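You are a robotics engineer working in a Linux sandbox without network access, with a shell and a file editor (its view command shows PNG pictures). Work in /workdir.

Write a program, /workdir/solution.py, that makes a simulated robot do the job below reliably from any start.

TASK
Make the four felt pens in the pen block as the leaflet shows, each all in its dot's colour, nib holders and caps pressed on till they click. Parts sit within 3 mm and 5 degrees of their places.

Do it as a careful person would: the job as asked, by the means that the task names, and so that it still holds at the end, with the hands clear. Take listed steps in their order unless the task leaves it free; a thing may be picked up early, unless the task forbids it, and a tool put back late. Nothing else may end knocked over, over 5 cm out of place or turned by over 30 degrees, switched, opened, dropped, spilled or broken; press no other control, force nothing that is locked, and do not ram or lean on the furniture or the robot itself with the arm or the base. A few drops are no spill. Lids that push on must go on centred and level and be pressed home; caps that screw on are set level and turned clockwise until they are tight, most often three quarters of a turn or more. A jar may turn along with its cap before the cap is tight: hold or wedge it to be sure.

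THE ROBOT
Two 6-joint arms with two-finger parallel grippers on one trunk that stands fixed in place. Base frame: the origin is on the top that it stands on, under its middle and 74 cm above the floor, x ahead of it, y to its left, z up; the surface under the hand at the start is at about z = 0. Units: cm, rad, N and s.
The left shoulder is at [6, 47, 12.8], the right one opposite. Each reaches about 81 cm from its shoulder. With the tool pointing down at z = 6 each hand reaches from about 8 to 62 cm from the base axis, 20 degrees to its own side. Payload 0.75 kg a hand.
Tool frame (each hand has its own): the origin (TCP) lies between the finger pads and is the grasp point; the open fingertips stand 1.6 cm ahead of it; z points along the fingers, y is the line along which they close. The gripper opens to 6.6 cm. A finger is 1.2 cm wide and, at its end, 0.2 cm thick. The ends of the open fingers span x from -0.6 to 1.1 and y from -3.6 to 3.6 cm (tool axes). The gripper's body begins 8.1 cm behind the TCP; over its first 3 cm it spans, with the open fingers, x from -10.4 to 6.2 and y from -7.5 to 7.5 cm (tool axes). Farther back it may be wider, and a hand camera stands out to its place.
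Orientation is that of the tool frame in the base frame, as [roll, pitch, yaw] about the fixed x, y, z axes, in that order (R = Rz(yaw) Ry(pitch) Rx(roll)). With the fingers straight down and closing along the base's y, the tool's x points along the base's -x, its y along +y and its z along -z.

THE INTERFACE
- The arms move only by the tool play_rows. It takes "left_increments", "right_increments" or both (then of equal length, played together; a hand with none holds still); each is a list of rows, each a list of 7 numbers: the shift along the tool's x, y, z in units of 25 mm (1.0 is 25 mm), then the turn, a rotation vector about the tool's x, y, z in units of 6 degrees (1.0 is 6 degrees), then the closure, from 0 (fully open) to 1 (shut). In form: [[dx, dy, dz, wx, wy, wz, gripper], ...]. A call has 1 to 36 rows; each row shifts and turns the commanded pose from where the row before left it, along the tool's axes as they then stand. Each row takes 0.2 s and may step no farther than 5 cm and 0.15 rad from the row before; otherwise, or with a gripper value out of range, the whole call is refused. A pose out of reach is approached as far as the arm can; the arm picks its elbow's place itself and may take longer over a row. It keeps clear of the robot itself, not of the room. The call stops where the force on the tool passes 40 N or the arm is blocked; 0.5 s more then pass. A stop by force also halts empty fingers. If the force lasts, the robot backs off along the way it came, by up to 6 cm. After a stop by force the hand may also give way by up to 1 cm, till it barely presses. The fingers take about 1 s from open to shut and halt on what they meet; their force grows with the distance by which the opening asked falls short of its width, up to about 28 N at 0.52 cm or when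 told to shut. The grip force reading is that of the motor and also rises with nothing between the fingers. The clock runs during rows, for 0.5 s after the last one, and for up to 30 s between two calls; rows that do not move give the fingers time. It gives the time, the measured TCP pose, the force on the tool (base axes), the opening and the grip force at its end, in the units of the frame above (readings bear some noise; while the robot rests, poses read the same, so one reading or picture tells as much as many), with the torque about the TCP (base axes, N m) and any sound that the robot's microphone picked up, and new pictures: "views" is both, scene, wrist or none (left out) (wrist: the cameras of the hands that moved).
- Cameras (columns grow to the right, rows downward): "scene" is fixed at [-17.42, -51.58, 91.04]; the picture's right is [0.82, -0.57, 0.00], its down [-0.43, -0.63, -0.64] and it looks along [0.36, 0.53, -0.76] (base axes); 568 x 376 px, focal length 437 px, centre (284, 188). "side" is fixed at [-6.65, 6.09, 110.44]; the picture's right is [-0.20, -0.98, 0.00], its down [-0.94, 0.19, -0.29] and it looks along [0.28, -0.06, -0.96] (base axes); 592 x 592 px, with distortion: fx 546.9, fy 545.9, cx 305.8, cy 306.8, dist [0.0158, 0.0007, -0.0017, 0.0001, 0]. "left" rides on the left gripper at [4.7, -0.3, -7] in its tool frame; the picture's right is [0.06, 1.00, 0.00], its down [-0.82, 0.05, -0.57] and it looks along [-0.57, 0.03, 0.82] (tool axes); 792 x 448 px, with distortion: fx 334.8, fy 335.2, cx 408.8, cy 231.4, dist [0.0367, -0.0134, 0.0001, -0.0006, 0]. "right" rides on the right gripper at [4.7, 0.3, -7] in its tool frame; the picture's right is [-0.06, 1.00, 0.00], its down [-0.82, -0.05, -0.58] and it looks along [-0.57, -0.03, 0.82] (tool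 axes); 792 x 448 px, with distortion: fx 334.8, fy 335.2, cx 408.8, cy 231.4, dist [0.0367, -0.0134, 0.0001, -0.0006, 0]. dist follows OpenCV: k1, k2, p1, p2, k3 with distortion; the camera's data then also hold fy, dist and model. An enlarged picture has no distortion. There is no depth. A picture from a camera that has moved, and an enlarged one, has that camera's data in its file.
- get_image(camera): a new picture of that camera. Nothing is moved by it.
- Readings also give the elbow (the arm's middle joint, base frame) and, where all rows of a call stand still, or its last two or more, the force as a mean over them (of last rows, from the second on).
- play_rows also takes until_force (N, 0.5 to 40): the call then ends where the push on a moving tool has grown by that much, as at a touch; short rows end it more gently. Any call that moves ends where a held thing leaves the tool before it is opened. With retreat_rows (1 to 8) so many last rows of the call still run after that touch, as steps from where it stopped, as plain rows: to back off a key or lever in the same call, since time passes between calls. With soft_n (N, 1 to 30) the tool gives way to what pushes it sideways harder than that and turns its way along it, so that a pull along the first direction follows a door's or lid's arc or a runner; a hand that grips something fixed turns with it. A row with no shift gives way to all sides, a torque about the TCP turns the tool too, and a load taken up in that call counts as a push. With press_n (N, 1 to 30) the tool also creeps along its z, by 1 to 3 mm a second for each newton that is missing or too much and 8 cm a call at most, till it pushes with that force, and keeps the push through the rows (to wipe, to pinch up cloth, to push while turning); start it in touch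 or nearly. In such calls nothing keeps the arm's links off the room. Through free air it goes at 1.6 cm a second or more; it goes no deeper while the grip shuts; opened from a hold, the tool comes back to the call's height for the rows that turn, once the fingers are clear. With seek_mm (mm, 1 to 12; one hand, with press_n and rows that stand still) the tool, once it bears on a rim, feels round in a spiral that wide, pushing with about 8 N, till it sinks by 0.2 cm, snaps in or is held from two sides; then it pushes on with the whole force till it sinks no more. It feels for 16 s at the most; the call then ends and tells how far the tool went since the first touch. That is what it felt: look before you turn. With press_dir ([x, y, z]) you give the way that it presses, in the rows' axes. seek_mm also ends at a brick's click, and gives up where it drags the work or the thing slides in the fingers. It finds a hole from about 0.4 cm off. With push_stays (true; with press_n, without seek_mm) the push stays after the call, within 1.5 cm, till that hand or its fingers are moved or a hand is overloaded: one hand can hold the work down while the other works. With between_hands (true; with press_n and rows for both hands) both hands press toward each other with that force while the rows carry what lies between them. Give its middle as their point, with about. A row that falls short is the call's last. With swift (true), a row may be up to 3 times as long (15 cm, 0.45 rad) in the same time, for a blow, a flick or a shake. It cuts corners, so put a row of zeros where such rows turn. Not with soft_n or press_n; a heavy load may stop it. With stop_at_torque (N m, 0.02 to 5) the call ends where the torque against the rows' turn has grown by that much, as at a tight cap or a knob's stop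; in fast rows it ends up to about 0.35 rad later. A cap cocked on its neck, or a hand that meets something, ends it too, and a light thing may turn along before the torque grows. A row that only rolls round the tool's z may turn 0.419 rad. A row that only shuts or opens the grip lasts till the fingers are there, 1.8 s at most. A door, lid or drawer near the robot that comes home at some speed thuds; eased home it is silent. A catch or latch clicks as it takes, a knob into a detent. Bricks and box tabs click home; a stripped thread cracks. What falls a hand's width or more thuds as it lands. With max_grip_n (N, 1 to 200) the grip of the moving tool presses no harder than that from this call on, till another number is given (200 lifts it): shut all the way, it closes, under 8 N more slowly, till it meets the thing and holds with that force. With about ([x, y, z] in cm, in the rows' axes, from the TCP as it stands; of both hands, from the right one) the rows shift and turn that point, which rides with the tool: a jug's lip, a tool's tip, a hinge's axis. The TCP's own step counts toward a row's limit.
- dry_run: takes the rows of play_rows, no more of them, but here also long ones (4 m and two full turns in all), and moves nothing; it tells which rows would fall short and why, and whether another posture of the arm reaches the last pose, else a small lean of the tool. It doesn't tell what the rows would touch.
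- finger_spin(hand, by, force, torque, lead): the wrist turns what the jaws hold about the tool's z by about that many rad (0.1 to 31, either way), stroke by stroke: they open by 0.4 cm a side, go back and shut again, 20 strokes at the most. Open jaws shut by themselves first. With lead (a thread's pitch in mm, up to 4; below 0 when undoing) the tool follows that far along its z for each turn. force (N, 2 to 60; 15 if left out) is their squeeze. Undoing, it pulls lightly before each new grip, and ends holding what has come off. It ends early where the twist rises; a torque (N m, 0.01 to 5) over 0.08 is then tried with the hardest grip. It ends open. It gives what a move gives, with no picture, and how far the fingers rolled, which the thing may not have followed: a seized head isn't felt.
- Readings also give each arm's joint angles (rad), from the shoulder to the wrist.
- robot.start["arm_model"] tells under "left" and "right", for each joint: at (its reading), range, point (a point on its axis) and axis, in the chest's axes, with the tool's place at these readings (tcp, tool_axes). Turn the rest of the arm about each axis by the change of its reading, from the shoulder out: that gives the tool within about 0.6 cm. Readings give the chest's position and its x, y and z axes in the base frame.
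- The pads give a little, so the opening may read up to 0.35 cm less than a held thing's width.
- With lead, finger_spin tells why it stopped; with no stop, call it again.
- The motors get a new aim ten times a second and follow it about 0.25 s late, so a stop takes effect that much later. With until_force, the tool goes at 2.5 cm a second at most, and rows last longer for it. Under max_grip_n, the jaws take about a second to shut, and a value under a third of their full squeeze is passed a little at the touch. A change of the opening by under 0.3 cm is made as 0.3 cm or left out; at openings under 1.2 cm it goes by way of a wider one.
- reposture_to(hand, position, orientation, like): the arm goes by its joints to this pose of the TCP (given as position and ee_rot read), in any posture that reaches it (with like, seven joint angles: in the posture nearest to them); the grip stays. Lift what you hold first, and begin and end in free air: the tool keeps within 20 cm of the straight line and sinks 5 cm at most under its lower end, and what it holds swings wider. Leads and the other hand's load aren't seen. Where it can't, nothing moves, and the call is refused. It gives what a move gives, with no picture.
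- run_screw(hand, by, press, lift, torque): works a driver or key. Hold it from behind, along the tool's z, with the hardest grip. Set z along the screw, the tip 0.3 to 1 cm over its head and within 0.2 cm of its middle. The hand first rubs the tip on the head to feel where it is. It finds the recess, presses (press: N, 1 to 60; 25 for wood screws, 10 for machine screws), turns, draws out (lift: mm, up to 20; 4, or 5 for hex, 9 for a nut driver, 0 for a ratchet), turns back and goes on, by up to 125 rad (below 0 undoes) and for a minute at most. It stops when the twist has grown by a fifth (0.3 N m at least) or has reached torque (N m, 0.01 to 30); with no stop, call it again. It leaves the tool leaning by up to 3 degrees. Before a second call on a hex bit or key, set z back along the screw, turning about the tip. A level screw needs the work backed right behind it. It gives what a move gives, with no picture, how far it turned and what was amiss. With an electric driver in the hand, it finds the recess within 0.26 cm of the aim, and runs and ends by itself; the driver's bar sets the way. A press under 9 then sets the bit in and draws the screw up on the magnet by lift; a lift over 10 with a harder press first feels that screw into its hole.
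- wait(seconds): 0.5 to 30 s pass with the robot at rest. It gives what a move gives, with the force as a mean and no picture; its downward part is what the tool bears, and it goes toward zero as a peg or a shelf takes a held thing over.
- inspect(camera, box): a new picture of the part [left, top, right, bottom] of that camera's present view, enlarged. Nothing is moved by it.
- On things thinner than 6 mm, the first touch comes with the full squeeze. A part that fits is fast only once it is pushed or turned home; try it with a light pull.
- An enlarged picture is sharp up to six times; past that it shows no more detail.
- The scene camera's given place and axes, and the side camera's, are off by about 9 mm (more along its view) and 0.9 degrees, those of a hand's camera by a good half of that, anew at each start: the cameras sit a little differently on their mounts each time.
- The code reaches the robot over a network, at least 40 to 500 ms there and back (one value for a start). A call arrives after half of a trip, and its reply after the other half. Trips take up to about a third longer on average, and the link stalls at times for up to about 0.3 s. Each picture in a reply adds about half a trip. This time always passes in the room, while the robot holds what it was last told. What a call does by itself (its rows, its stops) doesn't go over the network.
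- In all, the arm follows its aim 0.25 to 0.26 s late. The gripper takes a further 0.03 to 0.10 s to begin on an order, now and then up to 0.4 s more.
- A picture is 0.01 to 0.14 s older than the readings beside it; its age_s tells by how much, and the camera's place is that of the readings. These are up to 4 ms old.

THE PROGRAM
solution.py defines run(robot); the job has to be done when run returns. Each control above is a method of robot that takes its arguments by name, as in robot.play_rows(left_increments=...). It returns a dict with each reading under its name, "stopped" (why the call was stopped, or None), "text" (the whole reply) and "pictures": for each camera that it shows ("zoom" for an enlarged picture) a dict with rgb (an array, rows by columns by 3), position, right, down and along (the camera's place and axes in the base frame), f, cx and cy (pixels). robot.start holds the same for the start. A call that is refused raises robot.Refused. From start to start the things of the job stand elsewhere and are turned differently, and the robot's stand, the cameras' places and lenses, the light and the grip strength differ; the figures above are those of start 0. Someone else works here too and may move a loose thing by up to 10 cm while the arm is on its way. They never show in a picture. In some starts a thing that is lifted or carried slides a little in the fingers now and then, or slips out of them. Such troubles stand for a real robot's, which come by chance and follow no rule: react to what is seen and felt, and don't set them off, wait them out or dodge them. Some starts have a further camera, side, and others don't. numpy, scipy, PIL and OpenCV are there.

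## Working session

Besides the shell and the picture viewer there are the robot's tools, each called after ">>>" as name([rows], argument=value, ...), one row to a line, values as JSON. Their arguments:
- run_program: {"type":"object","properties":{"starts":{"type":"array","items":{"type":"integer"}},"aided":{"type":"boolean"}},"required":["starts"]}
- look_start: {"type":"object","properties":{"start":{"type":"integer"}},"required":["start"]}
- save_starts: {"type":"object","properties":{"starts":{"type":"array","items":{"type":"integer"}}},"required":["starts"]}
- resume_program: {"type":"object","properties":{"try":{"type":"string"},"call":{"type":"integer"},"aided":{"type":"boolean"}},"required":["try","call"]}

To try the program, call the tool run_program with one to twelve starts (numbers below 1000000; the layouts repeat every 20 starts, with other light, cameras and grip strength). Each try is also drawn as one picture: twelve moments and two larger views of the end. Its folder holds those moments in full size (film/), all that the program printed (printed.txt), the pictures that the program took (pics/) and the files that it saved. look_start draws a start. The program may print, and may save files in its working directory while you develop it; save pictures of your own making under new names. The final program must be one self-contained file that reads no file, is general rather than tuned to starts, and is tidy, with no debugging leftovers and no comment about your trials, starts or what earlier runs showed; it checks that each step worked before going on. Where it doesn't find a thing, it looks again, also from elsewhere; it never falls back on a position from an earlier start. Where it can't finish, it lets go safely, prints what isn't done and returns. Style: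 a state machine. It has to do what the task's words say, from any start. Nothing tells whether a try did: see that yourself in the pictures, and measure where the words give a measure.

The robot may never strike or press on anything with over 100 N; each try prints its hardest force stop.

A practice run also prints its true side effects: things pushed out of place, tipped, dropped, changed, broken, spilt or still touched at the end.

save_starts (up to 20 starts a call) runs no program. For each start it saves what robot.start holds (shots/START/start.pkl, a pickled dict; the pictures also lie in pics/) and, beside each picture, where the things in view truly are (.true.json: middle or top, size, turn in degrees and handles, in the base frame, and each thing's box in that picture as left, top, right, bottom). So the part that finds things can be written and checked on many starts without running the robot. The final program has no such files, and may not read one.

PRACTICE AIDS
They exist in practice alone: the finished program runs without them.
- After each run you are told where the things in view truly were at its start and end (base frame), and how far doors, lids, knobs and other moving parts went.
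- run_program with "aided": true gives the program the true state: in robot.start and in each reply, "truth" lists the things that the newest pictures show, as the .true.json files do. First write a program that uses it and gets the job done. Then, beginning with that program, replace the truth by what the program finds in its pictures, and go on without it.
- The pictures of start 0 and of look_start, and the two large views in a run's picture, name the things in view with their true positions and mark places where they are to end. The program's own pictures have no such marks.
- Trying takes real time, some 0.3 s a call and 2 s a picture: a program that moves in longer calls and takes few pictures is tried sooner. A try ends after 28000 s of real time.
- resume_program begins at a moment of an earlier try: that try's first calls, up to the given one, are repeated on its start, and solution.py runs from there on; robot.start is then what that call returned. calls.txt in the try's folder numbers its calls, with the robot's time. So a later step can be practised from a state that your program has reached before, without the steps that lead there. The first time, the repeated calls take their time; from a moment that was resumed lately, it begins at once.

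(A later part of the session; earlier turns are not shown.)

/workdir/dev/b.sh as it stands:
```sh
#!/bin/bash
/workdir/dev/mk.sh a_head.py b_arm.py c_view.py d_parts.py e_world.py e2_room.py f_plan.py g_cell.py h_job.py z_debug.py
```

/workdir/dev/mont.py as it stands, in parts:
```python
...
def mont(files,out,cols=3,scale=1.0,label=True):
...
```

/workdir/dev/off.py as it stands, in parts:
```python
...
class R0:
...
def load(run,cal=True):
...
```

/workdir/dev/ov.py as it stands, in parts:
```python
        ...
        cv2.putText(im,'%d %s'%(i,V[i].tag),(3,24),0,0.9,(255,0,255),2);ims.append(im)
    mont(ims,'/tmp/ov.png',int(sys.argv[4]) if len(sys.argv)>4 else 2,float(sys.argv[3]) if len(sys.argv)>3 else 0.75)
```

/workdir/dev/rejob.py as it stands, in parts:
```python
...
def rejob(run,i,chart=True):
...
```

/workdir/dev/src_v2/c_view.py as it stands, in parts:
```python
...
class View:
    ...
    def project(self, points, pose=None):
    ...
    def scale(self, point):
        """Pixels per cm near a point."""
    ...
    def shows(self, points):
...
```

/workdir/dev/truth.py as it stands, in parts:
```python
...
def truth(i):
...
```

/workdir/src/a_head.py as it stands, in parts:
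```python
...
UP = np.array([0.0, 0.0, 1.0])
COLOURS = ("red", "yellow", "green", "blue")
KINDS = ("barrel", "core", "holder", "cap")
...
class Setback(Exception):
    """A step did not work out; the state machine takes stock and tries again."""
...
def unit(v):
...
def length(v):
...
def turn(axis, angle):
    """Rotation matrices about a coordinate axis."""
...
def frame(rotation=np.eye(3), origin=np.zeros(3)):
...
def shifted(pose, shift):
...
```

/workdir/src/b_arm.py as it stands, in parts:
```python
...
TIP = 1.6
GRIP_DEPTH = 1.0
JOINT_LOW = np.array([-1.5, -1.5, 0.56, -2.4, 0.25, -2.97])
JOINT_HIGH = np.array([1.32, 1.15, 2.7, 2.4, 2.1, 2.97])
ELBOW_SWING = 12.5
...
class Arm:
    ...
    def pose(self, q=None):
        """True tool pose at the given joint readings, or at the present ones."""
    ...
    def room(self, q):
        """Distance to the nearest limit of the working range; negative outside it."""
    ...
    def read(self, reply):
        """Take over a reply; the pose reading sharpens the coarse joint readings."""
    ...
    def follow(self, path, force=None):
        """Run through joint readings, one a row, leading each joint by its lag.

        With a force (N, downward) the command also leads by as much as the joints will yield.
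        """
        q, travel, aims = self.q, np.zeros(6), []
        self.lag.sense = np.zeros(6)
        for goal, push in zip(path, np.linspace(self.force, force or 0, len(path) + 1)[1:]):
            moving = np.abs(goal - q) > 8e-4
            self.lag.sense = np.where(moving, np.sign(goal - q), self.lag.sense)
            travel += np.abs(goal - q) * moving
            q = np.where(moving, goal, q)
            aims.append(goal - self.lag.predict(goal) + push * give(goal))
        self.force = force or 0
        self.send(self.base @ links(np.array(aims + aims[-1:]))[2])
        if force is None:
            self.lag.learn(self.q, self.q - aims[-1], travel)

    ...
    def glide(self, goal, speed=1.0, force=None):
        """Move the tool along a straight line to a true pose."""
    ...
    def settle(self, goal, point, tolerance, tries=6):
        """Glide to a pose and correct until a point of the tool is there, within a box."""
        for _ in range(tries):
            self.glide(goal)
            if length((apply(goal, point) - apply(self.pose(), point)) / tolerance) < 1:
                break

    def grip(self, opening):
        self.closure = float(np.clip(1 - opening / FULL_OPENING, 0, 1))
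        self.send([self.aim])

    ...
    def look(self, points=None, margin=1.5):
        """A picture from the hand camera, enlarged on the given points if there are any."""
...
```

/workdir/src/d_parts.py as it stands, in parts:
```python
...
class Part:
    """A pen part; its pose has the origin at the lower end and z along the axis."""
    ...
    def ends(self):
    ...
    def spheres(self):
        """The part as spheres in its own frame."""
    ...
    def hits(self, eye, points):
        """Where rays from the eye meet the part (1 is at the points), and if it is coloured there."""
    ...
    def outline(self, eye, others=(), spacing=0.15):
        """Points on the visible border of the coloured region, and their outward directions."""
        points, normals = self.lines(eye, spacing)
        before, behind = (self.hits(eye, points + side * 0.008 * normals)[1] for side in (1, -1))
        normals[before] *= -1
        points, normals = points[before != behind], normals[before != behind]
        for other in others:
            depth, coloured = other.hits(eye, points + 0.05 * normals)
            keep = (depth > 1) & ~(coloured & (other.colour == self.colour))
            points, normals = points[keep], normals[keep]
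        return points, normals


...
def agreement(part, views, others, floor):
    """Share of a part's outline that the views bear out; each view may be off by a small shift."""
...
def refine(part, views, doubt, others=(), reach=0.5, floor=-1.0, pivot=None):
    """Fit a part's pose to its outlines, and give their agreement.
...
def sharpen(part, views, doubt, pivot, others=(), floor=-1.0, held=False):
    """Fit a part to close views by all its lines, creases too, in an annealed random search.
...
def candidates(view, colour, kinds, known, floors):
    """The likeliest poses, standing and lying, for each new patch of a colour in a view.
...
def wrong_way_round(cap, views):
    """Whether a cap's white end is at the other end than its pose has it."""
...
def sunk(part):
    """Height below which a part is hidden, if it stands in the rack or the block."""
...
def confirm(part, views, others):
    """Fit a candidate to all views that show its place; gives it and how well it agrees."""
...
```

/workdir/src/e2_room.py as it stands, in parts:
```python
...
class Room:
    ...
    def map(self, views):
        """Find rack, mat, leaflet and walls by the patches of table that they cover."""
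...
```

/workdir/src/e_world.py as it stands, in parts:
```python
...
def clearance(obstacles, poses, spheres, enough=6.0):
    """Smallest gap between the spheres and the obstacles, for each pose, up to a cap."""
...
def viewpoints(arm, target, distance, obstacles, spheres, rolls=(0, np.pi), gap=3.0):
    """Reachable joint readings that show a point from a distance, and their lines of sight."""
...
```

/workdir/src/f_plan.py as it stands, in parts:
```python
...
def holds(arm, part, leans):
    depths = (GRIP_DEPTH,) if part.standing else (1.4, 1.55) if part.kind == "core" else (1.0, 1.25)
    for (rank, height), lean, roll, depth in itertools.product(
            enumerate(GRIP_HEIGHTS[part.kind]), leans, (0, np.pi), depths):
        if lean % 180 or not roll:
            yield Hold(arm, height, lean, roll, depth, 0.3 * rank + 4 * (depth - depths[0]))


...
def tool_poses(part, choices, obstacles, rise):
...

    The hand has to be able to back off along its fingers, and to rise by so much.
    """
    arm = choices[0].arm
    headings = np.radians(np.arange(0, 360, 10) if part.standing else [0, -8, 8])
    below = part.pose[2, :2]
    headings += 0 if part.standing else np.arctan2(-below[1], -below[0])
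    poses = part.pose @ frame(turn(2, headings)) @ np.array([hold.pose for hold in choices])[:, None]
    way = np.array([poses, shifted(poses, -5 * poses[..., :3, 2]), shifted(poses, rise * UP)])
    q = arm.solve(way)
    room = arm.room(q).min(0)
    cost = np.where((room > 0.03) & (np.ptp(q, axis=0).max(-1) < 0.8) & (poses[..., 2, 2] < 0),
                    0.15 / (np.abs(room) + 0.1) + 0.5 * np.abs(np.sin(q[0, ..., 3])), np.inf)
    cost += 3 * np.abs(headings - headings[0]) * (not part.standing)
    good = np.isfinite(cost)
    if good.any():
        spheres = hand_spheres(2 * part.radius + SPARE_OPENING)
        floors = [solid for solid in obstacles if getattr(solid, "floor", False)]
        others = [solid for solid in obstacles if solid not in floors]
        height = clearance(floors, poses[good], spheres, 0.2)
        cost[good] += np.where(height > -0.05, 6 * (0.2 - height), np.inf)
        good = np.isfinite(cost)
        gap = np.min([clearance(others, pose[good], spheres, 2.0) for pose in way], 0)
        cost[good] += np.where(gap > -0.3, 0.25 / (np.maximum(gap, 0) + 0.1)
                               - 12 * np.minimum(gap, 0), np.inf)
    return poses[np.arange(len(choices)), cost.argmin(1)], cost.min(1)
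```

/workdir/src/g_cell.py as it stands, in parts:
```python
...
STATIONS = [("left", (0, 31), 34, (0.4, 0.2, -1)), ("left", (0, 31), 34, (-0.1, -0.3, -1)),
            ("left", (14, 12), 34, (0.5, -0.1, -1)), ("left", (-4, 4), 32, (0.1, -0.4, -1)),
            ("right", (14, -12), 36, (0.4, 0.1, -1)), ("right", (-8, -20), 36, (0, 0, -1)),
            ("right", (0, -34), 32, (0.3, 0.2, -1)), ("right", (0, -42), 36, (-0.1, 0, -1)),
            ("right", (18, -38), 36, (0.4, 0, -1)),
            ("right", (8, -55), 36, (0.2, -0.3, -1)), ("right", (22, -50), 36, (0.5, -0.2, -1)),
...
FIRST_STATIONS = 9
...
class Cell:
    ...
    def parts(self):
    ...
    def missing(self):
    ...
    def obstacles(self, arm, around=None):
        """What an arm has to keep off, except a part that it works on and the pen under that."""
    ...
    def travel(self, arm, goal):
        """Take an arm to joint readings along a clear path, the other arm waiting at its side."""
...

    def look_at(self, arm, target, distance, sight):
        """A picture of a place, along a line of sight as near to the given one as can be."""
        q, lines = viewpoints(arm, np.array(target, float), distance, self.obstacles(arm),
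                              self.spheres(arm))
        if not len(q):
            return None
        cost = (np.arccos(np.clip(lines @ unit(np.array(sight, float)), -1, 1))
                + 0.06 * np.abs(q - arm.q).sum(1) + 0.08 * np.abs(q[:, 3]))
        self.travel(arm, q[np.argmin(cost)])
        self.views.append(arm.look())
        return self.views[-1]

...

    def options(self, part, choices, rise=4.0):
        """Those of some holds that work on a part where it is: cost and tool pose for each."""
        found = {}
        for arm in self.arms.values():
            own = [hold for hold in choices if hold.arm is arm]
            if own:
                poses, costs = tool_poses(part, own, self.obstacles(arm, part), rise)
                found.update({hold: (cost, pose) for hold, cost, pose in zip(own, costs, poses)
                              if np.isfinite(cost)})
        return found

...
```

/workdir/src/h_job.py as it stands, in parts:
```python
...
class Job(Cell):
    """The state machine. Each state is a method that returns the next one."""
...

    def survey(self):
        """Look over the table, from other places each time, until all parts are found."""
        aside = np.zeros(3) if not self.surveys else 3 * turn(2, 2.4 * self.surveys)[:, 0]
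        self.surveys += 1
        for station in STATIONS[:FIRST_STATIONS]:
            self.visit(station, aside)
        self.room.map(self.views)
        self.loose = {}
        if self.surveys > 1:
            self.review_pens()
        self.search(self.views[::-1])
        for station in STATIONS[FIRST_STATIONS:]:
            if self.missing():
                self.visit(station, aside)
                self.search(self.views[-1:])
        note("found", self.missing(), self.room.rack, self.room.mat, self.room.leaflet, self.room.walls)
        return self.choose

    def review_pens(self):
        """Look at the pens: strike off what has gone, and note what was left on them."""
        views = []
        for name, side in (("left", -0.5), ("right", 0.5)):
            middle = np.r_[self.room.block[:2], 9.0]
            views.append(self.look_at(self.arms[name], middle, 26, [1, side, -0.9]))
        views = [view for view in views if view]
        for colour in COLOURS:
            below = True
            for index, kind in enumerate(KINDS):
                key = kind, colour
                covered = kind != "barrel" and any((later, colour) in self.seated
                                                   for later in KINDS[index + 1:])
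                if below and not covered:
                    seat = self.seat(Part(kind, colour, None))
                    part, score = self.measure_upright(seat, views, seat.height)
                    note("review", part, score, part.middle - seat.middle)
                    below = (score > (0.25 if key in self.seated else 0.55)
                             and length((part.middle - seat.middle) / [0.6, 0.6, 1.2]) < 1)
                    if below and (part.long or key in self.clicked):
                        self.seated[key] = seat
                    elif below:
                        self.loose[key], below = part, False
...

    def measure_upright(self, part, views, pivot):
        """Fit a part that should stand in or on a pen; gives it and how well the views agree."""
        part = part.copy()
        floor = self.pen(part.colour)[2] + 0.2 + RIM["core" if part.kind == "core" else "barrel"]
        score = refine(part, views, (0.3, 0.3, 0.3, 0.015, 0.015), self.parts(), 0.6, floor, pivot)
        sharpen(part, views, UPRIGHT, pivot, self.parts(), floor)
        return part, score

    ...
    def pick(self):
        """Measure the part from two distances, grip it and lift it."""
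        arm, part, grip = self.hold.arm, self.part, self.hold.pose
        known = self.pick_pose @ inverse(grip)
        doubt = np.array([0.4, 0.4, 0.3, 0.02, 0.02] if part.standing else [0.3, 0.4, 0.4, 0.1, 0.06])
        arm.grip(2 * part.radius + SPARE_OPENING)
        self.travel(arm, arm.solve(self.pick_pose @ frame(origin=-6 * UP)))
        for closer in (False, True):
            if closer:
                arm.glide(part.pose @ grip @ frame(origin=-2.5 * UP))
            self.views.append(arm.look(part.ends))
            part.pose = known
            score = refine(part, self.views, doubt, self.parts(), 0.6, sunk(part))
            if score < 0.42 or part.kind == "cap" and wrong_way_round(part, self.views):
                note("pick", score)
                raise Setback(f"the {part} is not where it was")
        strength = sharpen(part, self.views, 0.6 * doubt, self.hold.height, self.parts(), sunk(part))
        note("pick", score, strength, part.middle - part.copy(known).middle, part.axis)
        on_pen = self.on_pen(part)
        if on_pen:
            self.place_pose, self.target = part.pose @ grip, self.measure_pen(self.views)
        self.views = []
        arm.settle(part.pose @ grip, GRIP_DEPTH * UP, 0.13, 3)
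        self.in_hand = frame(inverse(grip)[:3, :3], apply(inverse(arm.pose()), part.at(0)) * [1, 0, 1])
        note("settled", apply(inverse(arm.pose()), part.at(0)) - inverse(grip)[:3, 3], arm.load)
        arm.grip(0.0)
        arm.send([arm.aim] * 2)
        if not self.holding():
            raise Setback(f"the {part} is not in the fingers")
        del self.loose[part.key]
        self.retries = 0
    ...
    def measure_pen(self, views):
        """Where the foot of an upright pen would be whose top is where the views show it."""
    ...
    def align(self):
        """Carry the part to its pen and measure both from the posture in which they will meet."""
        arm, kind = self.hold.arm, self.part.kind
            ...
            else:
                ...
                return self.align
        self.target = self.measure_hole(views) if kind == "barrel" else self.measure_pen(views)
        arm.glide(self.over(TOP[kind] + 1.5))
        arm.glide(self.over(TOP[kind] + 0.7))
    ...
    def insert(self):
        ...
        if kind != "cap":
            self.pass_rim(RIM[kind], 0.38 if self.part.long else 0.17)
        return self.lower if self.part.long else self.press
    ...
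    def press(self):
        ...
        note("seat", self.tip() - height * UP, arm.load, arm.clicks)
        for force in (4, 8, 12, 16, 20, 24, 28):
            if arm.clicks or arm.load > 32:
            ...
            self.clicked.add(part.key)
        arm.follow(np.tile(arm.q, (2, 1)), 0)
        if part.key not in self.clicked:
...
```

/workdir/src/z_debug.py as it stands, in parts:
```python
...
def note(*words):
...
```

```bash
sleep 20; cat /tmp/a.txt; cd /workdir; for s in 20 21 23; do echo == $s; grep -E "SETBACK|found|poke|held .* 4 |review|ways" runs/015_start$s/notes.txt | cut -c1-120 | awk '/poke/{ if ($0 ~ /-0\.[4-9][0-9]\] [-0-9.]+$/ || $0 ~ /-1\.[0-9][0-9]\] [-0-9.]+$/) next } {print}' | head -70; done
```

```text
== 20
v25 found [] [25.94 37.08  0.17] [ 26.74 -27.77  -0.00] [43.94  0.08  0.10] (np.float64(67.75), np.float64(-63.25))
v25 ways [1.3]
v28 held 0.63 4 [-0.83 -0.12  0.05 -0.02  0.10]
v30 poke 3.00 [ 0.01 -0.02  0.39] [ 0.02 -0.13 -0.25] 3.50
v32 ways [1.2]
v38 ways [1.2]
v44 ways [1.1]
v50 ways [1.6]
v56 ways [1.4]
v62 ways [1.3]
v68 ways [1.3]
v74 ways [4.6]
v79 poke 8.90 [ 0.02 -0.04  0.36] [ 0.03 -0.27 -0.26] 8.50
v80 ways [14.1, 1.4]
v85 poke 8.90 [ 0.03 -0.03  0.38] [ 0.10  0.23 -0.28] 9.20
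v86 ways [inf, inf, 9.5, 7.7]
v89 ways [inf, 3.6]
v94 poke 8.90 [-0.04 -0.03  0.33] [ 0.05  0.10 -0.18] 7.60
v95 ways [inf, 8.8]
v98 ways [4.5]
v103 poke 8.90 [-0.00 -0.02  0.36] [ 0.09 -0.25 -0.16] 8.10
v104 poke 8.90 [-0.04 -0.02  0.41] [ 0.10 -0.26 -0.19] 7.50
v105 ways [4.0]
v108 held 0.72 4 [ 0.62 -0.09 -0.15 -0.03 -0.16]
v111 ways [4.1]
v117 ways [1.3]
v123 ways [3.6]
v131 review red barrel 0.86 [-0.15  0.09  0.22]
v131 review red cap 0.85 [-0.12  0.09  0.01]
v131 review yellow barrel 0.74 [-0.09  0.06  0.09]
v131 review yellow cap 0.79 [-0.11  0.10  0.01]
v131 review green barrel 0.91 [-0.01  0.03  0.20]
v131 review green cap 0.84 [-0.03  0.04 -0.03]
v131 review blue barrel 0.97 [0.22 0.30 0.16]
v131 review blue cap 0.72 [-0.07  0.12 -0.17]
== 21
v37 found [('cap', 'yellow')] [28.01 32.73  0.06] [ 28.46 -32.82  -0.03] [43.76 -3.02  0.19] (np.float64(69.0), np.float
v37 ways [1.6]
v43 ways [1.3]
v49 ways [1.2]
v55 ways [1.1]
v61 ways [2.2]
v67 ways [1.5]
v73 ways [1.2]
v79 ways [1.3]
v85 ways [12.5, 1.4]
v90 poke 8.90 [-0.05  0.02  0.43] [ 0.10  0.19 -0.24] 8.40
v91 ways [17.4, 1.4]
v96 poke 8.90 [0.04 0.03 0.45] [ 0.08  0.30 -0.24] 9.40
v97 ways [inf, 2.4]
v102 poke 8.90 [-0.05 -0.03  0.37] [-0.04  0.21 -0.21] 7.70
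v103 ways [inf, 10.0]
v106 ways [4.2]
v111 poke 8.90 [-0.06  0.02  0.38] [ 0.07 -0.32 -0.26] 7.50
v112 ways [8.1, 3.7]
v118 ways [3.7]
v123 held 0.66 4 [ 0.62  0.10 -0.47  0.02 -0.11]
v124 ways [5.0]
v130 ways []
v130 SETBACK the yellow cap is not to be seen
v141 review red barrel 0.91 [-0.07  0.05  0.07]
v141 review red cap 0.81 [-0.09  0.03  0.01]
v141 review yellow barrel 0.78 [-0.11 -0.02  0.45]
v141 review yellow holder 0.95 [-0.13  0.01 -0.02]
v141 review yellow cap 0.17 [-0.26  0.10 -0.78]
v141 review green barrel 0.86 [-0.04 -0.02  0.10]
v141 review green cap 0.83 [-0.11 -0.04  0.03]
v141 review blue barrel 0.94 [0.35 0.29 0.07]
v141 review blue cap 0.73 [ 0.04  0.12 -0.20]
v153 found [('cap', 'yellow')] [28.26 32.48  0.05] [ 28.41 -32.57  -0.02] [43.76 -3.27  0.17] (np.float64(68.25), np.flo
v153 ways []
v153 SETBACK the yellow cap is not to be seen
v164 review red barrel 0.93 [-0.06  0.04  0.11]
v164 review red cap 0.83 [-0.06  0.03  0.00]
v164 review yellow barrel 0.77 [-0.06 -0.05  0.50]
v164 review yellow holder 0.96 [-0.12  0.01 -0.03]
v164 review yellow cap 0.16 [-0.15 -0.04  0.02]
v164 review green barrel 0.87 [-0.03  0.00  0.12]
v164 review green cap 0.82 [-0.08 -0.00  0.01]
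v164 review blue barrel 0.82 [0.13 0.10 0.31]
v164 review blue cap 0.67 [-0.05  0.05 -0.09]
v176 found [('cap', 'yellow')] [28.01 32.98  0.06] [ 28.41 -32.42  -0.02] [43.51 -3.02  0.17] (np.float64(68.75), np.flo
v176 ways []
v176 SETBACK the yellow cap is not to be seen
v187 review red barrel 0.93 [-0.04  0.07  0.18]
v187 review red cap 0.83 [-0.04  0.05 -0.03]
v187 review yellow barrel 0.79 [-0.09 -0.01  0.60]
v187 review yellow holder 0.96 [-0.11  0.03 -0.04]
v187 review yellow cap 0.17 [-0.16  0.00 -0.20]
v187 review green barrel 0.92 [-0.00  0.02  0.11]
v187 review green cap 0.82 [-0.06  0.00 -0.03]
v187 review blue barrel 1.00 [0.36 0.30 0.17]
v187 review blue cap 0.73 [ 0.02  0.08 -0.21]
v199 found [('cap', 'yellow')] [28.01 32.48  0.06] [ 28.36 -32.57  -0.02] [43.51 -3.02  0.17] (np.float64(68.75), np.flo
v199 ways []
v199 SETBACK the yellow cap is not to be seen
v210 review red barrel 0.95 [-0.06  0.04  0.12]
v210 review red cap 0.83 [-0.08  0.03  0.03]
v210 review yellow barrel 0.78 [-0.11 -0.03  0.55]
v210 review yellow holder 0.95 [-0.12  0.02 -0.00]
v210 review yellow cap 0.14 [-0.24  0.04 -0.16]
v210 review green barrel 0.90 [-0.03 -0.01  0.05]
v210 review green cap 0.83 [-0.11 -0.03  0.02]
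v210 review blue barrel 0.87 [0.14 0.13 0.39]
v210 review blue cap 0.75 [-0.03  0.05 -0.10]
v222 found [('cap', 'yellow')] [27.76 32.48  0.08] [ 28.41 -32.52  -0.01] [43.51 -3.02  0.17] (np.float64(69.0), np.floa
== 23
v25 found [] [26.68 37.95  0.12] [ 27.13 -28.15  -0.02] [47.68  2.70 -0.04] (np.float64(68.75), np.float64(-63.5))
v25 ways [1.2]
v28 held 0.64 4 [-1.17 -0.07  0.02 -0.01  0.14]
v32 ways [1.1]
v35 held 0.63 4 [-0.61 -0.07  0.03 -0.01  0.07]
v38 ways [1.1]
v44 ways [1.0]
v50 ways [1.5]
v56 ways [1.4]
v62 ways [1.3]
v68 ways [1.3]
v74 ways [10.1, 1.5]
v79 poke 8.90 [0.01 0.06 0.70] [-0.00  0.08 -0.32] 7.80
v80 ways [inf, 1.4]
v85 poke 8.90 [ 0.06 -0.03  0.37] [ 0.11  0.19 -0.18] 9.40
v86 ways [inf, 4.1]
v91 poke 8.90 [-0.02  0.02  0.42] [ 0.01  0.20 -0.22] 6.20
v92 ways [inf, 7.4]
v95 ways [3.0]
v100 poke 8.90 [-0.00  0.00  0.44] [-0.00 -0.24 -0.24] 7.60
v101 ways [4.1]
v107 ways [1.4]
v113 ways [4.1]
v119 ways [2.5]
v127 review red barrel 1.00 [ 0.45 -0.16  0.11]
v127 review red cap 0.88 [-0.12  0.03  0.01]
v127 review yellow barrel 0.84 [-0.01 -0.02  0.08]
v127 review yellow cap 0.79 [-0.03  0.03 -0.00]
v127 review green barrel 0.89 [0.02 0.01 0.02]
v127 review green cap 0.78 [-0.01  0.02 -0.05]
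v127 review blue barrel 0.78 [-0.07  0.09  0.08]
v127 review blue cap 0.77 [-0.06  0.05 -0.05]
```

```bash
cd /workdir/dev; python3 ov.py 015_start23 27,28,29,30,35,36 0.5 3; cp /tmp/ov.png /tmp/ov1.png; cat > t21.py <<'EOF'
from rejob import *
j,a,V,L=rejob(sys.argv[1],int(sys.argv[2]))
col=sys.argv[3];kind=sys.argv[4];views=V[:int(sys.argv[2])+1];P=np.array(eval(sys.argv[5]))
j.loose.pop((kind,col),None)
ims=[]
for i,v in enumerate(views):
    if not v.shows(P) or length(v.eye-P)>60: continue
    c=v.project(P).astype(int);s=int(v.scale(P)*3.5);im=cv2.getRectSubPix(v.raw,(2*s,2*s),tuple(map(float,c)));im=cv2.resize(im,(200,200),interpolation=cv2.INTER_CUBIC);cv2.putText(im,str(i),(3,20),0,.7,(255,0,255),2);ims.append(im)
    for g in candidates(v,col,[kind],j.parts(),j.room.floors):
        if length((g.middle-P)[:2])<4:
            m=g.middle;p,s=confirm(g,views,j.parts());print(i,g.standing,m,'->',p.middle,p.axis,'%.2f'%s,[round(agreement(p,[w],j.parts(),0),2) for w in views if w.shows(P) and length(w.eye-P)<60])
mont(ims,'/tmp/ov.png',6,1)
EOF
python3 t21.py 015_start21 37 yellow cap "[31.6,-35.2,2.8]"
```

```text
1 True [ 32.21 -35.65   2.81] -> [ 32.04 -35.25   2.84] [-0.00  0.00  1.00] 0.44 [np.float64(0.98), np.float64(0.78), np.float64(0.77), np.float64(0.55), np.float64(0.65), np.float64(0.19), np.float64(0.0), np.float64(0.49)]
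1 False [ 32.12 -36.24   1.85] -> [ 32.28 -36.31   1.74] [-0.22  0.95 -0.22] 0.19 [np.float64(0.49), np.float64(0.67), np.float64(0.25), np.float64(0.2), np.float64(0.29), np.float64(0.05), np.float64(0.0), np.float64(0.1)]
2 True [ 32.19 -35.74   2.81] -> [ 32.04 -35.25   2.84] [-0.00  0.00  1.00] 0.44 [np.float64(0.98), np.float64(0.78), np.float64(0.77), np.float64(0.55), np.float64(0.65), np.float64(0.18), np.float64(0.0), np.float64(0.49)]
2 False [ 32.37 -36.77   1.85] -> [ 32.28 -36.31   1.73] [-0.22  0.95 -0.22] 0.19 [np.float64(0.5), np.float64(0.67), np.float64(0.25), np.float64(0.2), np.float64(0.29), np.float64(0.05), np.float64(0.0), np.float64(0.1)]
21 True [ 32.01 -35.17   2.81] -> [ 32.04 -35.25   2.84] [-0.00  0.00  1.00] 0.44 [np.float64(0.98), np.float64(0.78), np.float64(0.77), np.float64(0.55), np.float64(0.64), np.float64(0.19), np.float64(0.0), np.float64(0.49)]
23 True [ 31.95 -35.32   2.81] -> [ 32.04 -35.25   2.84] [-0.00  0.00  1.00] 0.44 [np.float64(0.98), np.float64(0.78), np.float64(0.77), np.float64(0.54), np.float64(0.64), np.float64(0.19), np.float64(0.0), np.float64(0.49)]
```

View /tmp/ov1.png

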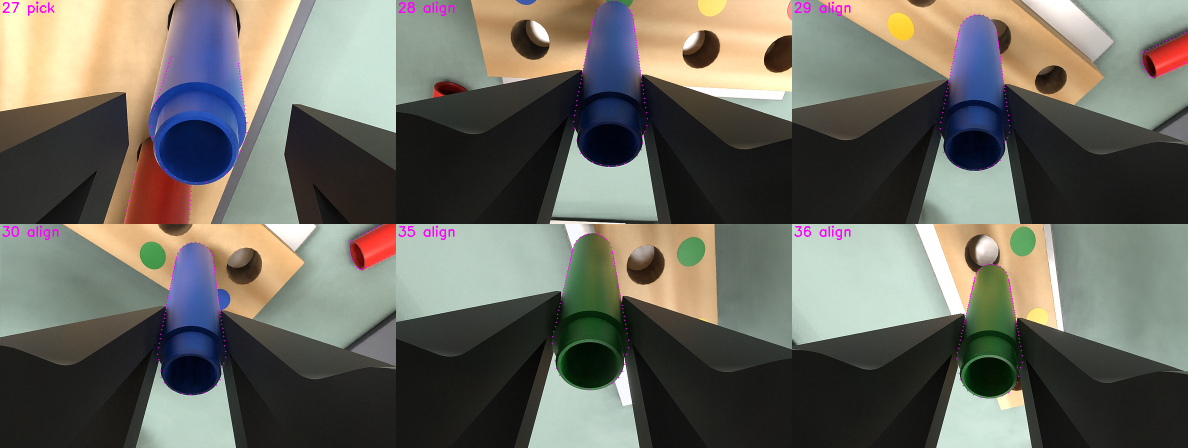

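View /tmp/ov.png

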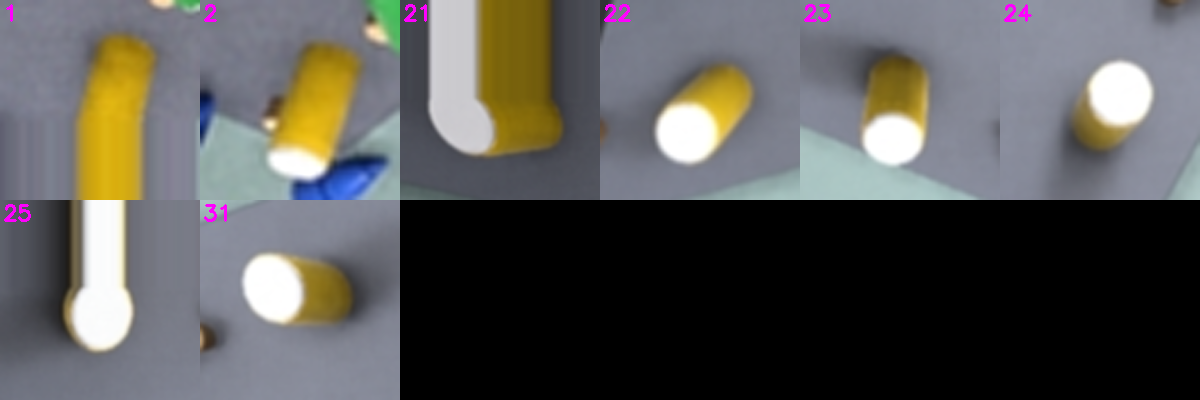

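```bash
cd /workdir; sed -n '/pick blue cap/,$p' runs/015_start22/notes.txt | cut -c1-130 | grep -v -E "lookouts|review"; cat /tmp/a.txt; for s in 20 21 22 23; do grep -E "press|seat .* [01]$" runs/015_start$s/notes.txt | grep -E " 1$" | awk '{printf "%s:%s ", $3, $(NF-1)}'; echo; done
```

```text
v256 == pick blue cap cpu 166 right lean 65 roll 3 h 2.3
v258 pick 0.92 0.61 [-0.01  0.11  0.09] [-0.57 -0.82 -0.01]
v258 settled [ 0.10 -0.02  0.00] 3.30
v259 held 0.67 1 [-0.07  0.00 -0.03 -0.01 -0.02]
v260 held 0.68 1 [-0.00 -0.00  0.00 -0.00  0.00]
v260 pen 0.86 [ 0.04 -0.03 -0.18] [ 0.01 -0.01  1.00]
v261 held 0.65 1 [-0.02 -0.00  0.01 -0.00  0.00]
v261 poke 12.58 [-0.12  0.02  0.34] [-0.14 -0.03 -0.79] 1.50
v261 seat [-0.19  0.01  0.07] 2.40 0
v261 press 4 [-0.01  0.17  0.03] 8.30 0
v261 heard: snap
v261 press 8 [-0.01  0.13 -0.06] 13.50 1
v262 check 0.95 [-0.01  0.01 -0.04] [ 0.00 -0.01  1.00]
v262 ways [14.2, 6.7]
v262 == pick red cap cpu 172 right lean 90 roll 3 h 2.3
v264 pick 0.49 0.36 [-0.08  0.13  0.33] [-0.43 -0.90 -0.02]
v264 settled [-0.03 -0.07 -0.03] -2.20
v264 SETBACK the red cap is not in the fingers
v264 == recover red cap cpu 173 
v264 == survey  cpu 173 
v275 found [] [26.35 31.46 -0.02] [ 28.00 -36.59   0.03] [45.60 -5.04 -0.01] (np.float64(67.5), np.float64(-68.25))
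v275 ways [4.5]
v275 == pick red cap cpu 180 right lean 35 roll 3 h 2.3
v277 pick 0.84 0.65 [-0.07  0.07  0.27] [-0.38 -0.92  0.01]
v277 settled [0.06 0.09 0.02] 1.80
v278 held 0.80 1 [-0.05 -0.00 -0.06 -0.00 -0.01]
v279 held 0.81 1 [-0.05 -0.01  0.02 -0.00  0.01]
v279 pen 0.68 [-0.07 -0.11 -0.05] [ 0.00 -0.01  1.00]
v280 held 0.72 1 [ 0.00  0.03 -0.01  0.01 -0.00]
v280 poke 12.58 [ 0.04 -0.05  0.38] [-0.01 -0.01 -0.77] 2.20
v280 seat [ 0.02  0.04 -0.00] 3.50 0
v280 press 4 [ 0.10  0.22 -0.02] 10.40 0
v280 heard: snap
v280 press 8 [-0.02  0.24 -0.11] 7.20 1
v281 check 0.84 [ 0.02  0.02 -0.07] [-0.00 -0.00  1.00]
v281 == inspect None cpu 183 
v283 == finish None cpu 188 
v283 cpu 187.60
12:14.20 12:14.90 12:12.10 12:13.30 20:19.00 8:10.50 8:12.00 8:13.90 
12:14.90 12:12.70 12:15.10 12:15.10 4:7.60 12:13.90 8:10.50 
16:16.10 16:15.70 12:11.00 12:16.00 4:12.50 8:12.30 8:13.50 8:7.20 
12:13.00 12:12.40 12:14.60 12:11.50 12:15.60 8:12.40 8:9.30 8:11.70 
```

```bash
cd /workdir/dev; python3 ov.py 015_start22 263,264,276,277,182,183 0.5 3; cp /tmp/ov.png /tmp/ov1.png; cat > t22.py <<'EOF'
from rejob import *
L,arms,V=load('/workdir/runs/'+sys.argv[1])
for m in L['moves']:
    if m['v'] in eval(sys.argv[2]):
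        a=arms[m['name']];p=a.pose(m['q']);print(m['v'],m['tag'],len(m['aims']),m['q'],p[:3,3],p[:3,2],re.findall(m['name']+'_(?:wrist_force|gripper_width|grasp_force): ([^\n]*)',m['text']),re.findall('stopped.{60}|heard.*',m['text']))
EOF
python3 t22.py 015_start22 "(184,264,265)"
```

```text
184 pick 5 [0.94 0.84 0.94 0.06 1.35 2.56] [38.12 -0.92  1.86] [-0.00  0.03 -1.00] ['[1.0, 2.0, 2.1]', '3.04', '0.2'] []
184 pick 3 [0.94 0.84 0.94 0.06 1.35 2.56] [38.20 -0.98  1.85] [-0.00  0.03 -1.00] ['[2.0, 3.6, -1.9]', '3.04', '0.1'] []
184 pick 3 [0.93 0.84 0.93 0.06 1.35 2.56] [38.33 -0.90  1.99] [-0.00  0.04 -1.00] ['[0.7, 0.5, -3.7]', '3.04', '0.3'] []
184 pick 1 [0.93 0.84 0.93 0.06 1.35 2.56] [38.41 -0.89  2.08] [ 0.00  0.04 -1.00] ['[4.1, 4.9, 0.1]', '1.85', '33.0'] []
184 pick 2 [0.93 0.84 0.93 0.06 1.35 2.56] [38.42 -0.87  2.11] [ 0.00  0.04 -1.00] ['[4.1, 4.5, -0.8]', '1.85', '33.0'] []
184 pick 6 [0.93 0.81 0.84 0.06 1.46 2.57] [38.56 -0.67  6.36] [ 0.01  0.04 -1.00] ['[2.3, 2.8, 0.4]', '0.0', '23.4'] ['stopped in row 6 (right hand): the held thing left the tool; the co']
184 recover 1 [0.93 0.81 0.84 0.06 1.46 2.57] [38.53 -0.76  6.35] [ 0.01  0.04 -1.00] ['[-2.9, -2.2, -0.6]', '3.0', '0.0'] []
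184 recover 7 [0.93 0.79 0.71 0.06 1.61 2.58] [38.51 -0.98 11.84] [ 0.01  0.05 -1.00] ['[-0.8, 1.1, -2.4]', '3.0', '0.1'] []
184 survey 21 [-0.05 -0.55  1.72  0.03  1.89 -0.04] [ 25.02 -47.95  33.21] [ 0.09 -0.02 -1.00] ['[3.1, -0.1, 2.7]', '3.0', '0.1'] []
184 survey 9 [-0.67 -0.32  1.80 -0.31  1.78 -1.20] [21.41 27.99 26.48] [-0.24 -0.12 -0.96] ['[0.0, 0.4, 0.5]', '2.25', '0.1'] []
264 pick 5 [ 0.19  0.19  1.96 -0.04  1.06 -0.84] [ 41.24 -41.09   4.56] [-0.04 -0.08 -1.00] ['[-4.2, -0.4, 0.7]', '3.11', '0.1'] []
265 pick 5 [ 0.13  0.20  2.04  0.06  0.90 -0.96] [ 41.05 -41.33   2.05] [ 0.01  0.02 -1.00] ['[2.5, 0.2, 2.0]', '3.11', '0.0'] []
265 pick 3 [ 0.13  0.20  2.05  0.06  0.89 -0.96] [ 40.83 -41.44   2.05] [ 0.01  0.02 -1.00] ['[5.4, 1.1, -2.2]', '3.11', '0.1'] []
265 pick 1 [ 0.13  0.20  2.05  0.06  0.89 -0.95] [ 40.79 -41.45   2.07] [ 0.01  0.02 -1.00] ['[2.7, -0.5, -0.9]', '0.0', '25.5'] []
265 pick 2 [ 0.13  0.20  2.05  0.06  0.89 -0.95] [ 40.79 -41.45   2.07] [ 0.01  0.02 -1.00] ['[2.8, -0.6, -1.7]', '0.0', '25.3'] []
265 recover 1 [ 0.13  0.19  2.06  0.06  0.89 -0.95] [ 40.79 -41.44   2.05] [ 0.01  0.02 -1.00] ['[4.5, 0.8, -1.0]', '3.11', '0.0'] []
265 recover 7 [ 0.13  0.10  1.99  0.06  1.05 -0.95] [ 40.78 -41.57   6.91] [ 0.01  0.02 -1.00] ['[-0.4, -0.7, -3.2]', '3.11', '0.2'] []
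265 survey 13 [-0.05 -0.55  1.69  0.01  1.90 -0.03] [ 25.23 -48.22  33.77] [ 0.10 -0.03 -0.99] ['[-0.4, 0.4, -3.5]', '3.11', '0.1'] []
265 survey 11 [-0.93 -0.38  1.87 -0.05  1.66 -1.70] [20.18 27.12 25.08] [ 0.00 -0.00 -1.00] ['[-0.2, -0.1, 2.6]', '2.98', '0.0'] []
```

View /tmp/ov1.png

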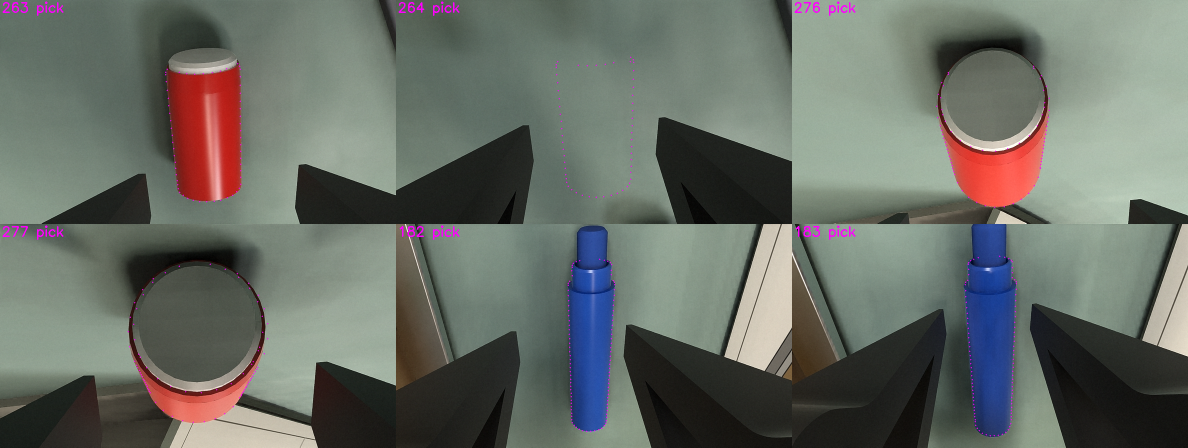

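```bash
cd /workdir/src; cat > /workdir/dev/ed.py <<'EOF'
import os;os.chdir('/workdir/src')
def sub(f,a,b,cnt=1):
    s=open(f).read()
    assert a in s,(f,a[:70])
    open(f,'w').write(s.replace(a,b,cnt))
def between(f,a,b,new):
    s=open(f).read();i=s.index(a);j=s.index(b,i) if b else len(s)
    open(f,'w').write(s[:i]+new+s[j:])
EOF
cd ../dev; python3 - <<'EOF'
from ed import *
sub('d_parts.py','''        points, normals = points[before != behind], normals[before != behind]
''','''        keep = (before != behind) & self.hits(eye, points - 0.2 * normals)[1]
        points, normals = points[keep], normals[keep]
''')
sub('d_parts.py','''"""Points on the visible border of the coloured region, and their outward directions."""''',
'''"""Points on the coloured region's visible border, bar thin rims, and outward directions."""''')
sub('b_arm.py','''        if force is None:
            self.lag.learn''','''        if force is None and self.load < TOUCH:
            self.lag.learn''')
sub('b_arm.py','''            self.glide(goal)
            if length(''','''            self.glide(goal)
            if self.load > TOUCH:
                self.ease_off()
                break
            if length(''')
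sub('b_arm.py','''    def grip(self, opening):''','''    def ease_off(self):
        self.follow(np.tile(self.q, (2, 1)), 0)

    def grip(self, opening):''')
sub('b_arm.py','GRIP_DEPTH = 1.0\n','GRIP_DEPTH = 1.0\nTOUCH = 9.0\n')
sub('h_job.py','arm.follow(np.tile(arm.q, (2, 1)), 0)','arm.ease_off()')
sub('f_plan.py','''    way = np.array([poses, shifted(poses, -5 * poses[..., :3, 2]), shifted(poses, rise * UP)])
''','''    way = np.array([shifted(poses, -back * poses[..., :3, 2]) for back in (0, 1.5, 3, 5.5)]
                   + [shifted(poses, share * rise * UP) for share in (0.4, 1)])
''')
sub('f_plan.py','''        height = clearance(floors, poses[good], spheres, 0.2)
        cost[good] += np.where(height > -0.05, 6 * (0.2 - height), np.inf)
''','''        height = clearance(floors, poses[good], spheres, 0.4)
        cost[good] += np.where(height > 0, 6 * (0.4 - height), np.inf)
''')
sub('f_plan.py','4 * (depth - depths[0])','2 * (depth - depths[0])')
sub('f_plan.py','else (1.0, 1.25)','else (1.05, 1.3)')
between('g_cell.py','    def look_at(','    def options(','''    def look_at(self, arm, target, distance, sight, span=None):
        """A picture of a place, along a line of sight as near to the given one as can be.

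        With a span, it is enlarged to show so much round the place.
        """
        target = np.array(target, float)
        q, lines = viewpoints(arm, target, distance, self.obstacles(arm), self.spheres(arm))
        if not len(q):
            return None
        cost = (np.arccos(np.clip(lines @ unit(np.array(sight, float)), -1, 1))
                + 0.06 * np.abs(q - arm.q).sum(1) + 0.08 * np.abs(q[:, 3]))
        self.travel(arm, q[np.argmin(cost)])
        self.views.append(arm.look(target[None], span) if span else arm.look())
        return self.views[-1]

    def visit(self, station, aside):
        name, place, distance, sight = station
        target = np.r_[self.room.block[:2] + place, 2] + aside
        self.look_at(self.arms[name], target, distance, np.add(sight, aside / 12))

    def search(self, views, witnesses):
        """Look for missing parts in some views and check them in others; gives doubtful finds."""
        doubtful = []
        for view, colour in itertools.product(views, COLOURS):
            kinds = [kind for kind in KINDS if (kind, colour) in self.missing()]
            guesses = list(candidates(view, colour, kinds, self.parts(), self.room.floors))
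            found = [confirm(part, witnesses, self.parts()) for part in guesses]
            for part, score in sorted(found, key=lambda pair: -pair[1]):
                if score > 0.57 and self.is_new(part):
                    self.loose[part.key] = part
                elif score > 0.3:
                    doubtful.append((part, score))
        return [part for part, _ in sorted(doubtful, key=lambda pair: -pair[1])]

    def is_new(self, part):
        return (part.key in self.missing()
                and all(other.distance(part.middle) > 0.3 for other in self.parts()))

    def look_closer(self, doubtful, examined):
        """Settle doubtful finds by enlarged views, except at places already examined."""
        for part in doubtful:
            if (self.is_new(part) and len(examined) < 8
                    and all(length(part.middle - place) > 3 for place in examined)):
                examined.append(part.middle)
                arm = self.arms["left" if part.middle[1] > self.room.block[1] else "right"]
                views = [self.look_at(arm, part.middle, 27, sight, 3 + part.height / 2)
                         for sight in ((0.7, 0.4, -1), (-0.1, -0.7, -1), (-0.1, 0.7, -1))]
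                views = [view for view in views if view]
                self.search(views, views)
                note("closer", part, part.middle, part.key in self.loose)

''')
between('h_job.py','    def survey(self):','    def measure_upright(','''    def survey(self):
        """Look over the table, from other places each time, until all parts are found."""
        aside = np.zeros(3) if not self.surveys else 3 * turn(2, 2.4 * self.surveys)[:, 0]
        self.surveys += 1
        for station in STATIONS[:FIRST_STATIONS]:
            self.visit(station, aside)
        self.room.map(self.views)
        self.loose = {}
        pens = self.review_pens() if self.surveys > 1 else []
        doubtful, examined = self.search(self.views[::-1], self.views), []
        self.search_pens(pens)
        self.look_closer(doubtful, examined)
        for station in STATIONS[FIRST_STATIONS:]:
            if self.missing():
                self.visit(station, aside)
                self.look_closer(self.search(self.views[-1:], self.views), examined)
        note("found", self.missing(), self.room.rack, self.room.mat, self.room.leaflet, self.room.walls)
        return self.choose

    def review_pens(self):
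        """Look at the pens from both sides and strike off what has gone; gives the views."""
        middle = np.r_[self.room.block[:2], 9.0]
        views = [self.look_at(self.arms[name], middle, 26, [1, side, -0.9])
                 for name, side in (("left", -0.5), ("right", 0.5))]
        views = [view for view in views if view]
        for colour in COLOURS:
            for key in [(kind, colour) for kind in KINDS[::-1] if (kind, colour) in self.seated]:
                if self.find_on_pen(key, views, 0.3):
                    break
                del self.seated[key]
                self.clicked.discard(key)
        return views

    def search_pens(self, views):
        """Look for missing parts on the pens; a holder or cap that has not clicked is loose."""
        for colour in COLOURS:
            for key in [(kind, colour) for kind in KINDS if (kind, colour) not in self.seated]:
                part = key in self.missing() and self.find_on_pen(key, views, 0.55)
                if part and (part.long or key in self.clicked):
                    self.seated[key] = self.seat(part)
                    continue
                if part:
                    self.loose[key] = part
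                break

    def find_on_pen(self, key, views, least_score):
        """A part as the views show it at its seat or just above, or None."""
        seat = self.seat(Part(*key, None))
        part, score = self.measure_upright(seat, views, seat.height)
        x, y, z = part.ends[1] - seat.ends[1]
        note("review", part, score, np.array([x, y, z]))
        return part if score > least_score and np.hypot(x, y) < 0.8 and -0.45 < z < 1.1 else None

''')
between('h_job.py','        for closer in (False, True):','        note("pick", score, strength','''        for closer in (False, True):
            if closer:
                arm.glide(part.pose @ grip @ frame(origin=-2.5 * UP))
            views = [arm.look(part.ends)]
            part.pose = known
            score = refine(part, views, doubt, self.parts(), 0.6, sunk(part))
            if score < 0.42 or part.kind == "cap" and wrong_way_round(part, views):
                note("pick", score)
                raise Setback(f"the {part} is not where it was")
            strength = sharpen(part, views, 0.6 * doubt, self.hold.height, self.parts(), sunk(part))
''')
sub('h_job.py','''self.measure_pen(self.views)
        self.views = []
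''','''self.measure_pen(views)
''')
sub('h_job.py','0.38 if self.part.long else 0.17','0.38 if self.part.long else 0.1')
sub('h_job.py','for force in (4, 8, 12, 16, 20, 24, 28):','for force in (6, 10, 14, 18, 22, 26, 30):')
EOF
./b.sh; python3 t21.py 015_start21 25 yellow cap "[31.6,-35.2,2.8]" | cut -c1-90; cat t12.py
```

```text
2039 ../solution.py
1 True [ 32.21 -35.65   2.81] -> [ 32.06 -35.25   2.87] [-0.00  0.01  1.00] 0.74 [np.float
1 False [ 32.12 -36.24   1.85] -> [ 32.29 -36.34   1.97] [ 0.21 -0.97  0.09] 0.28 [np.floa
2 True [ 32.19 -35.74   2.81] -> [ 32.06 -35.25   2.87] [-0.00  0.01  1.00] 0.74 [np.float
2 False [ 32.37 -36.77   1.85] -> [ 32.30 -36.36   1.95] [ 0.22 -0.97  0.10] 0.28 [np.floa
21 True [ 32.05 -35.38   2.81] -> [ 32.06 -35.25   2.88] [-0.00  0.01  1.00] 0.74 [np.floa
22 True [ 31.83 -35.08   2.81] -> [ 32.06 -35.25   2.88] [-0.00  0.01  1.00] 0.74 [np.floa
23 True [ 31.95 -35.32   2.81] -> [ 32.06 -35.25   2.88] [-0.00  0.01  1.00] 0.74 [np.floa
from off import *
from ov import draw
np.set_printoptions(precision=1,suppress=True,linewidth=200)
name={'barrel':'pen barrel','core':'ink core','holder':'nib holder','cap':'jumbo cap'}
ims=[]
for run in sys.argv[1:]:
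    st=int(run.split('start')[1]);T=truth(st%20)
    L,arms,V=load('/workdir/runs/'+run)
    J=S.Job(R0(L['start']));J.room.block=L['block'];J.views=[v for v in V if v.tag in('cal','survey','calibrate','prepare')];J.room.map(J.views)
    cf=S.confirm;ALL=[]
    def cf2(p,vs,o):
        r=cf(p,vs,o);ALL.append(r+(list(o),));return r
    S.confirm=cf2
    J.search([v for v in J.views[::-1]]);S.confirm=cf
    for p,a,o in ALL:
        t=T.get(p.colour+' '+name[p.kind])
        if a>0.69 and t and S.length(p.middle-t['centre'])>1.5:
            near=min(T,key=lambda k:S.length(p.middle-T[k]['centre']))
            vs=[v for v in J.views if v.shows(p.middle) and S.length(p.middle-v.eye)<60]
            print(run,p,p.upright,p.middle,'%.2f'%a,near,T[near]['centre'],len(vs))
            if a>0.8:
              for v in sorted(vs,key=lambda v:-v.scale(p.middle))[:3]:
                im=draw(v,dict(parts=[(p.kind,p.colour,p.pose)],in_hand=None));c=v.project(p.middle).astype(int)
                im=cv2.copyMakeBorder(im,60,60,60,60,0)[c[1]:c[1]+120,c[0]:c[0]+120];ims.append(cv2.resize(im,None,fx=1.7,fy=1.7))
mont(ims,'/tmp/ov.png',6)
```

```bash
cd /workdir/dev; ls ../runs; cat > t23.py <<'EOF'
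from rejob import *
name={'barrel':'pen barrel','core':'ink core','holder':'nib holder','cap':'jumbo cap'}
for run in sys.argv[1:]:
    st=int(run.split('start')[1]);T=truth(st%20)
    L,arms,V=load('/workdir/runs/'+run)
    J=Job(R0(L['start']));J.room.block=L['block'];n=[i for i,v in enumerate(V) if v.tag=='survey'][0]+9
    J.views=V[:n];J.room.map(J.views)
    cf=S.confirm;ALL=[]
    def cf2(p,vs,o):
        r=cf(p,vs,o);ALL.append(r);return r
    S.confirm=cf2
    d=J.search(J.views[::-1],J.views);S.confirm=cf
    ok=lambda p:length(p.middle-T[p.colour+' '+name[p.kind]]['centre'])<1.5
    right={p.key:max(s for q,s in ALL if q is p) for p in J.loose.values()}
    print(run,'missing',J.missing(),'wrong',[str(p) for p in J.loose.values() if not ok(p)],'lowest right %.2f'%min(right.values()),'highest wrong',[('%.2f'%s,str(p)) for p,s in sorted(ALL,key=lambda x:-x[1]) if not ok(p)][:2],'doubtful',[(str(p),bool(ok(p))) for p in d if J.is_new(p)],flush=True)
EOF
R=$(cd ../runs; for d in 01[0-5]*; do [ -f $d/log.pkl ] && echo $d; done); echo $R; echo $R | xargs -n1 -P2 python3 t23.py 2>&1 | cut -c1-250
```

```text
002_start0
003_start0
004_start0
005_start1
005_start13
005_start4
005_start9
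006_start1
006_start13
006_start4
006_start9
007_start0
008_start0
008_start11
008_start19
009_start0
009_start13
009_start31
009_start6
010_start0
011_start0
012_start0
013_start0
014_start0
015_start20
015_start21
015_start22
015_start23
011_start0 012_start0 013_start0 014_start0 015_start20 015_start21 015_start22 015_start23
011_start0 missing [('barrel', 'yellow'), ('barrel', 'green'), ('core', 'green')] wrong ['green cap'] lowest right 0.64 highest wrong [('0.64', 'green cap'), ('0.58', 'blue holder')] doubtful [('green barrel', False), ('green barrel', False), ('green
012_start0 missing [('barrel', 'blue')] wrong ['blue holder', 'blue cap'] lowest right 0.67 highest wrong [('0.76', 'blue holder'), ('0.70', 'yellow cap')] doubtful [('blue barrel', False), ('blue barrel', False)]
013_start0 missing [('barrel', 'blue')] wrong ['blue cap'] lowest right 0.60 highest wrong [('0.66', 'yellow cap'), ('0.60', 'blue cap')] doubtful [('blue barrel', False), ('blue barrel', False), ('blue barrel', False)]
014_start0 missing [] wrong [] lowest right 0.74 highest wrong [('0.52', 'yellow holder'), ('0.52', 'red cap')] doubtful []
015_start20 missing [] wrong [] lowest right 0.70 highest wrong [('0.53', 'red cap'), ('0.51', 'yellow holder')] doubtful []
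015_start21 missing [] wrong [] lowest right 0.68 highest wrong [('0.51', 'red core'), ('0.48', 'red holder')] doubtful []
015_start22 missing [('barrel', 'blue')] wrong [] lowest right 0.73 highest wrong [('0.56', 'yellow core'), ('0.56', 'red holder')] doubtful []
015_start23 missing [] wrong [] lowest right 0.73 highest wrong [('0.52', 'blue core'), ('0.49', 'yellow core')] doubtful []
```

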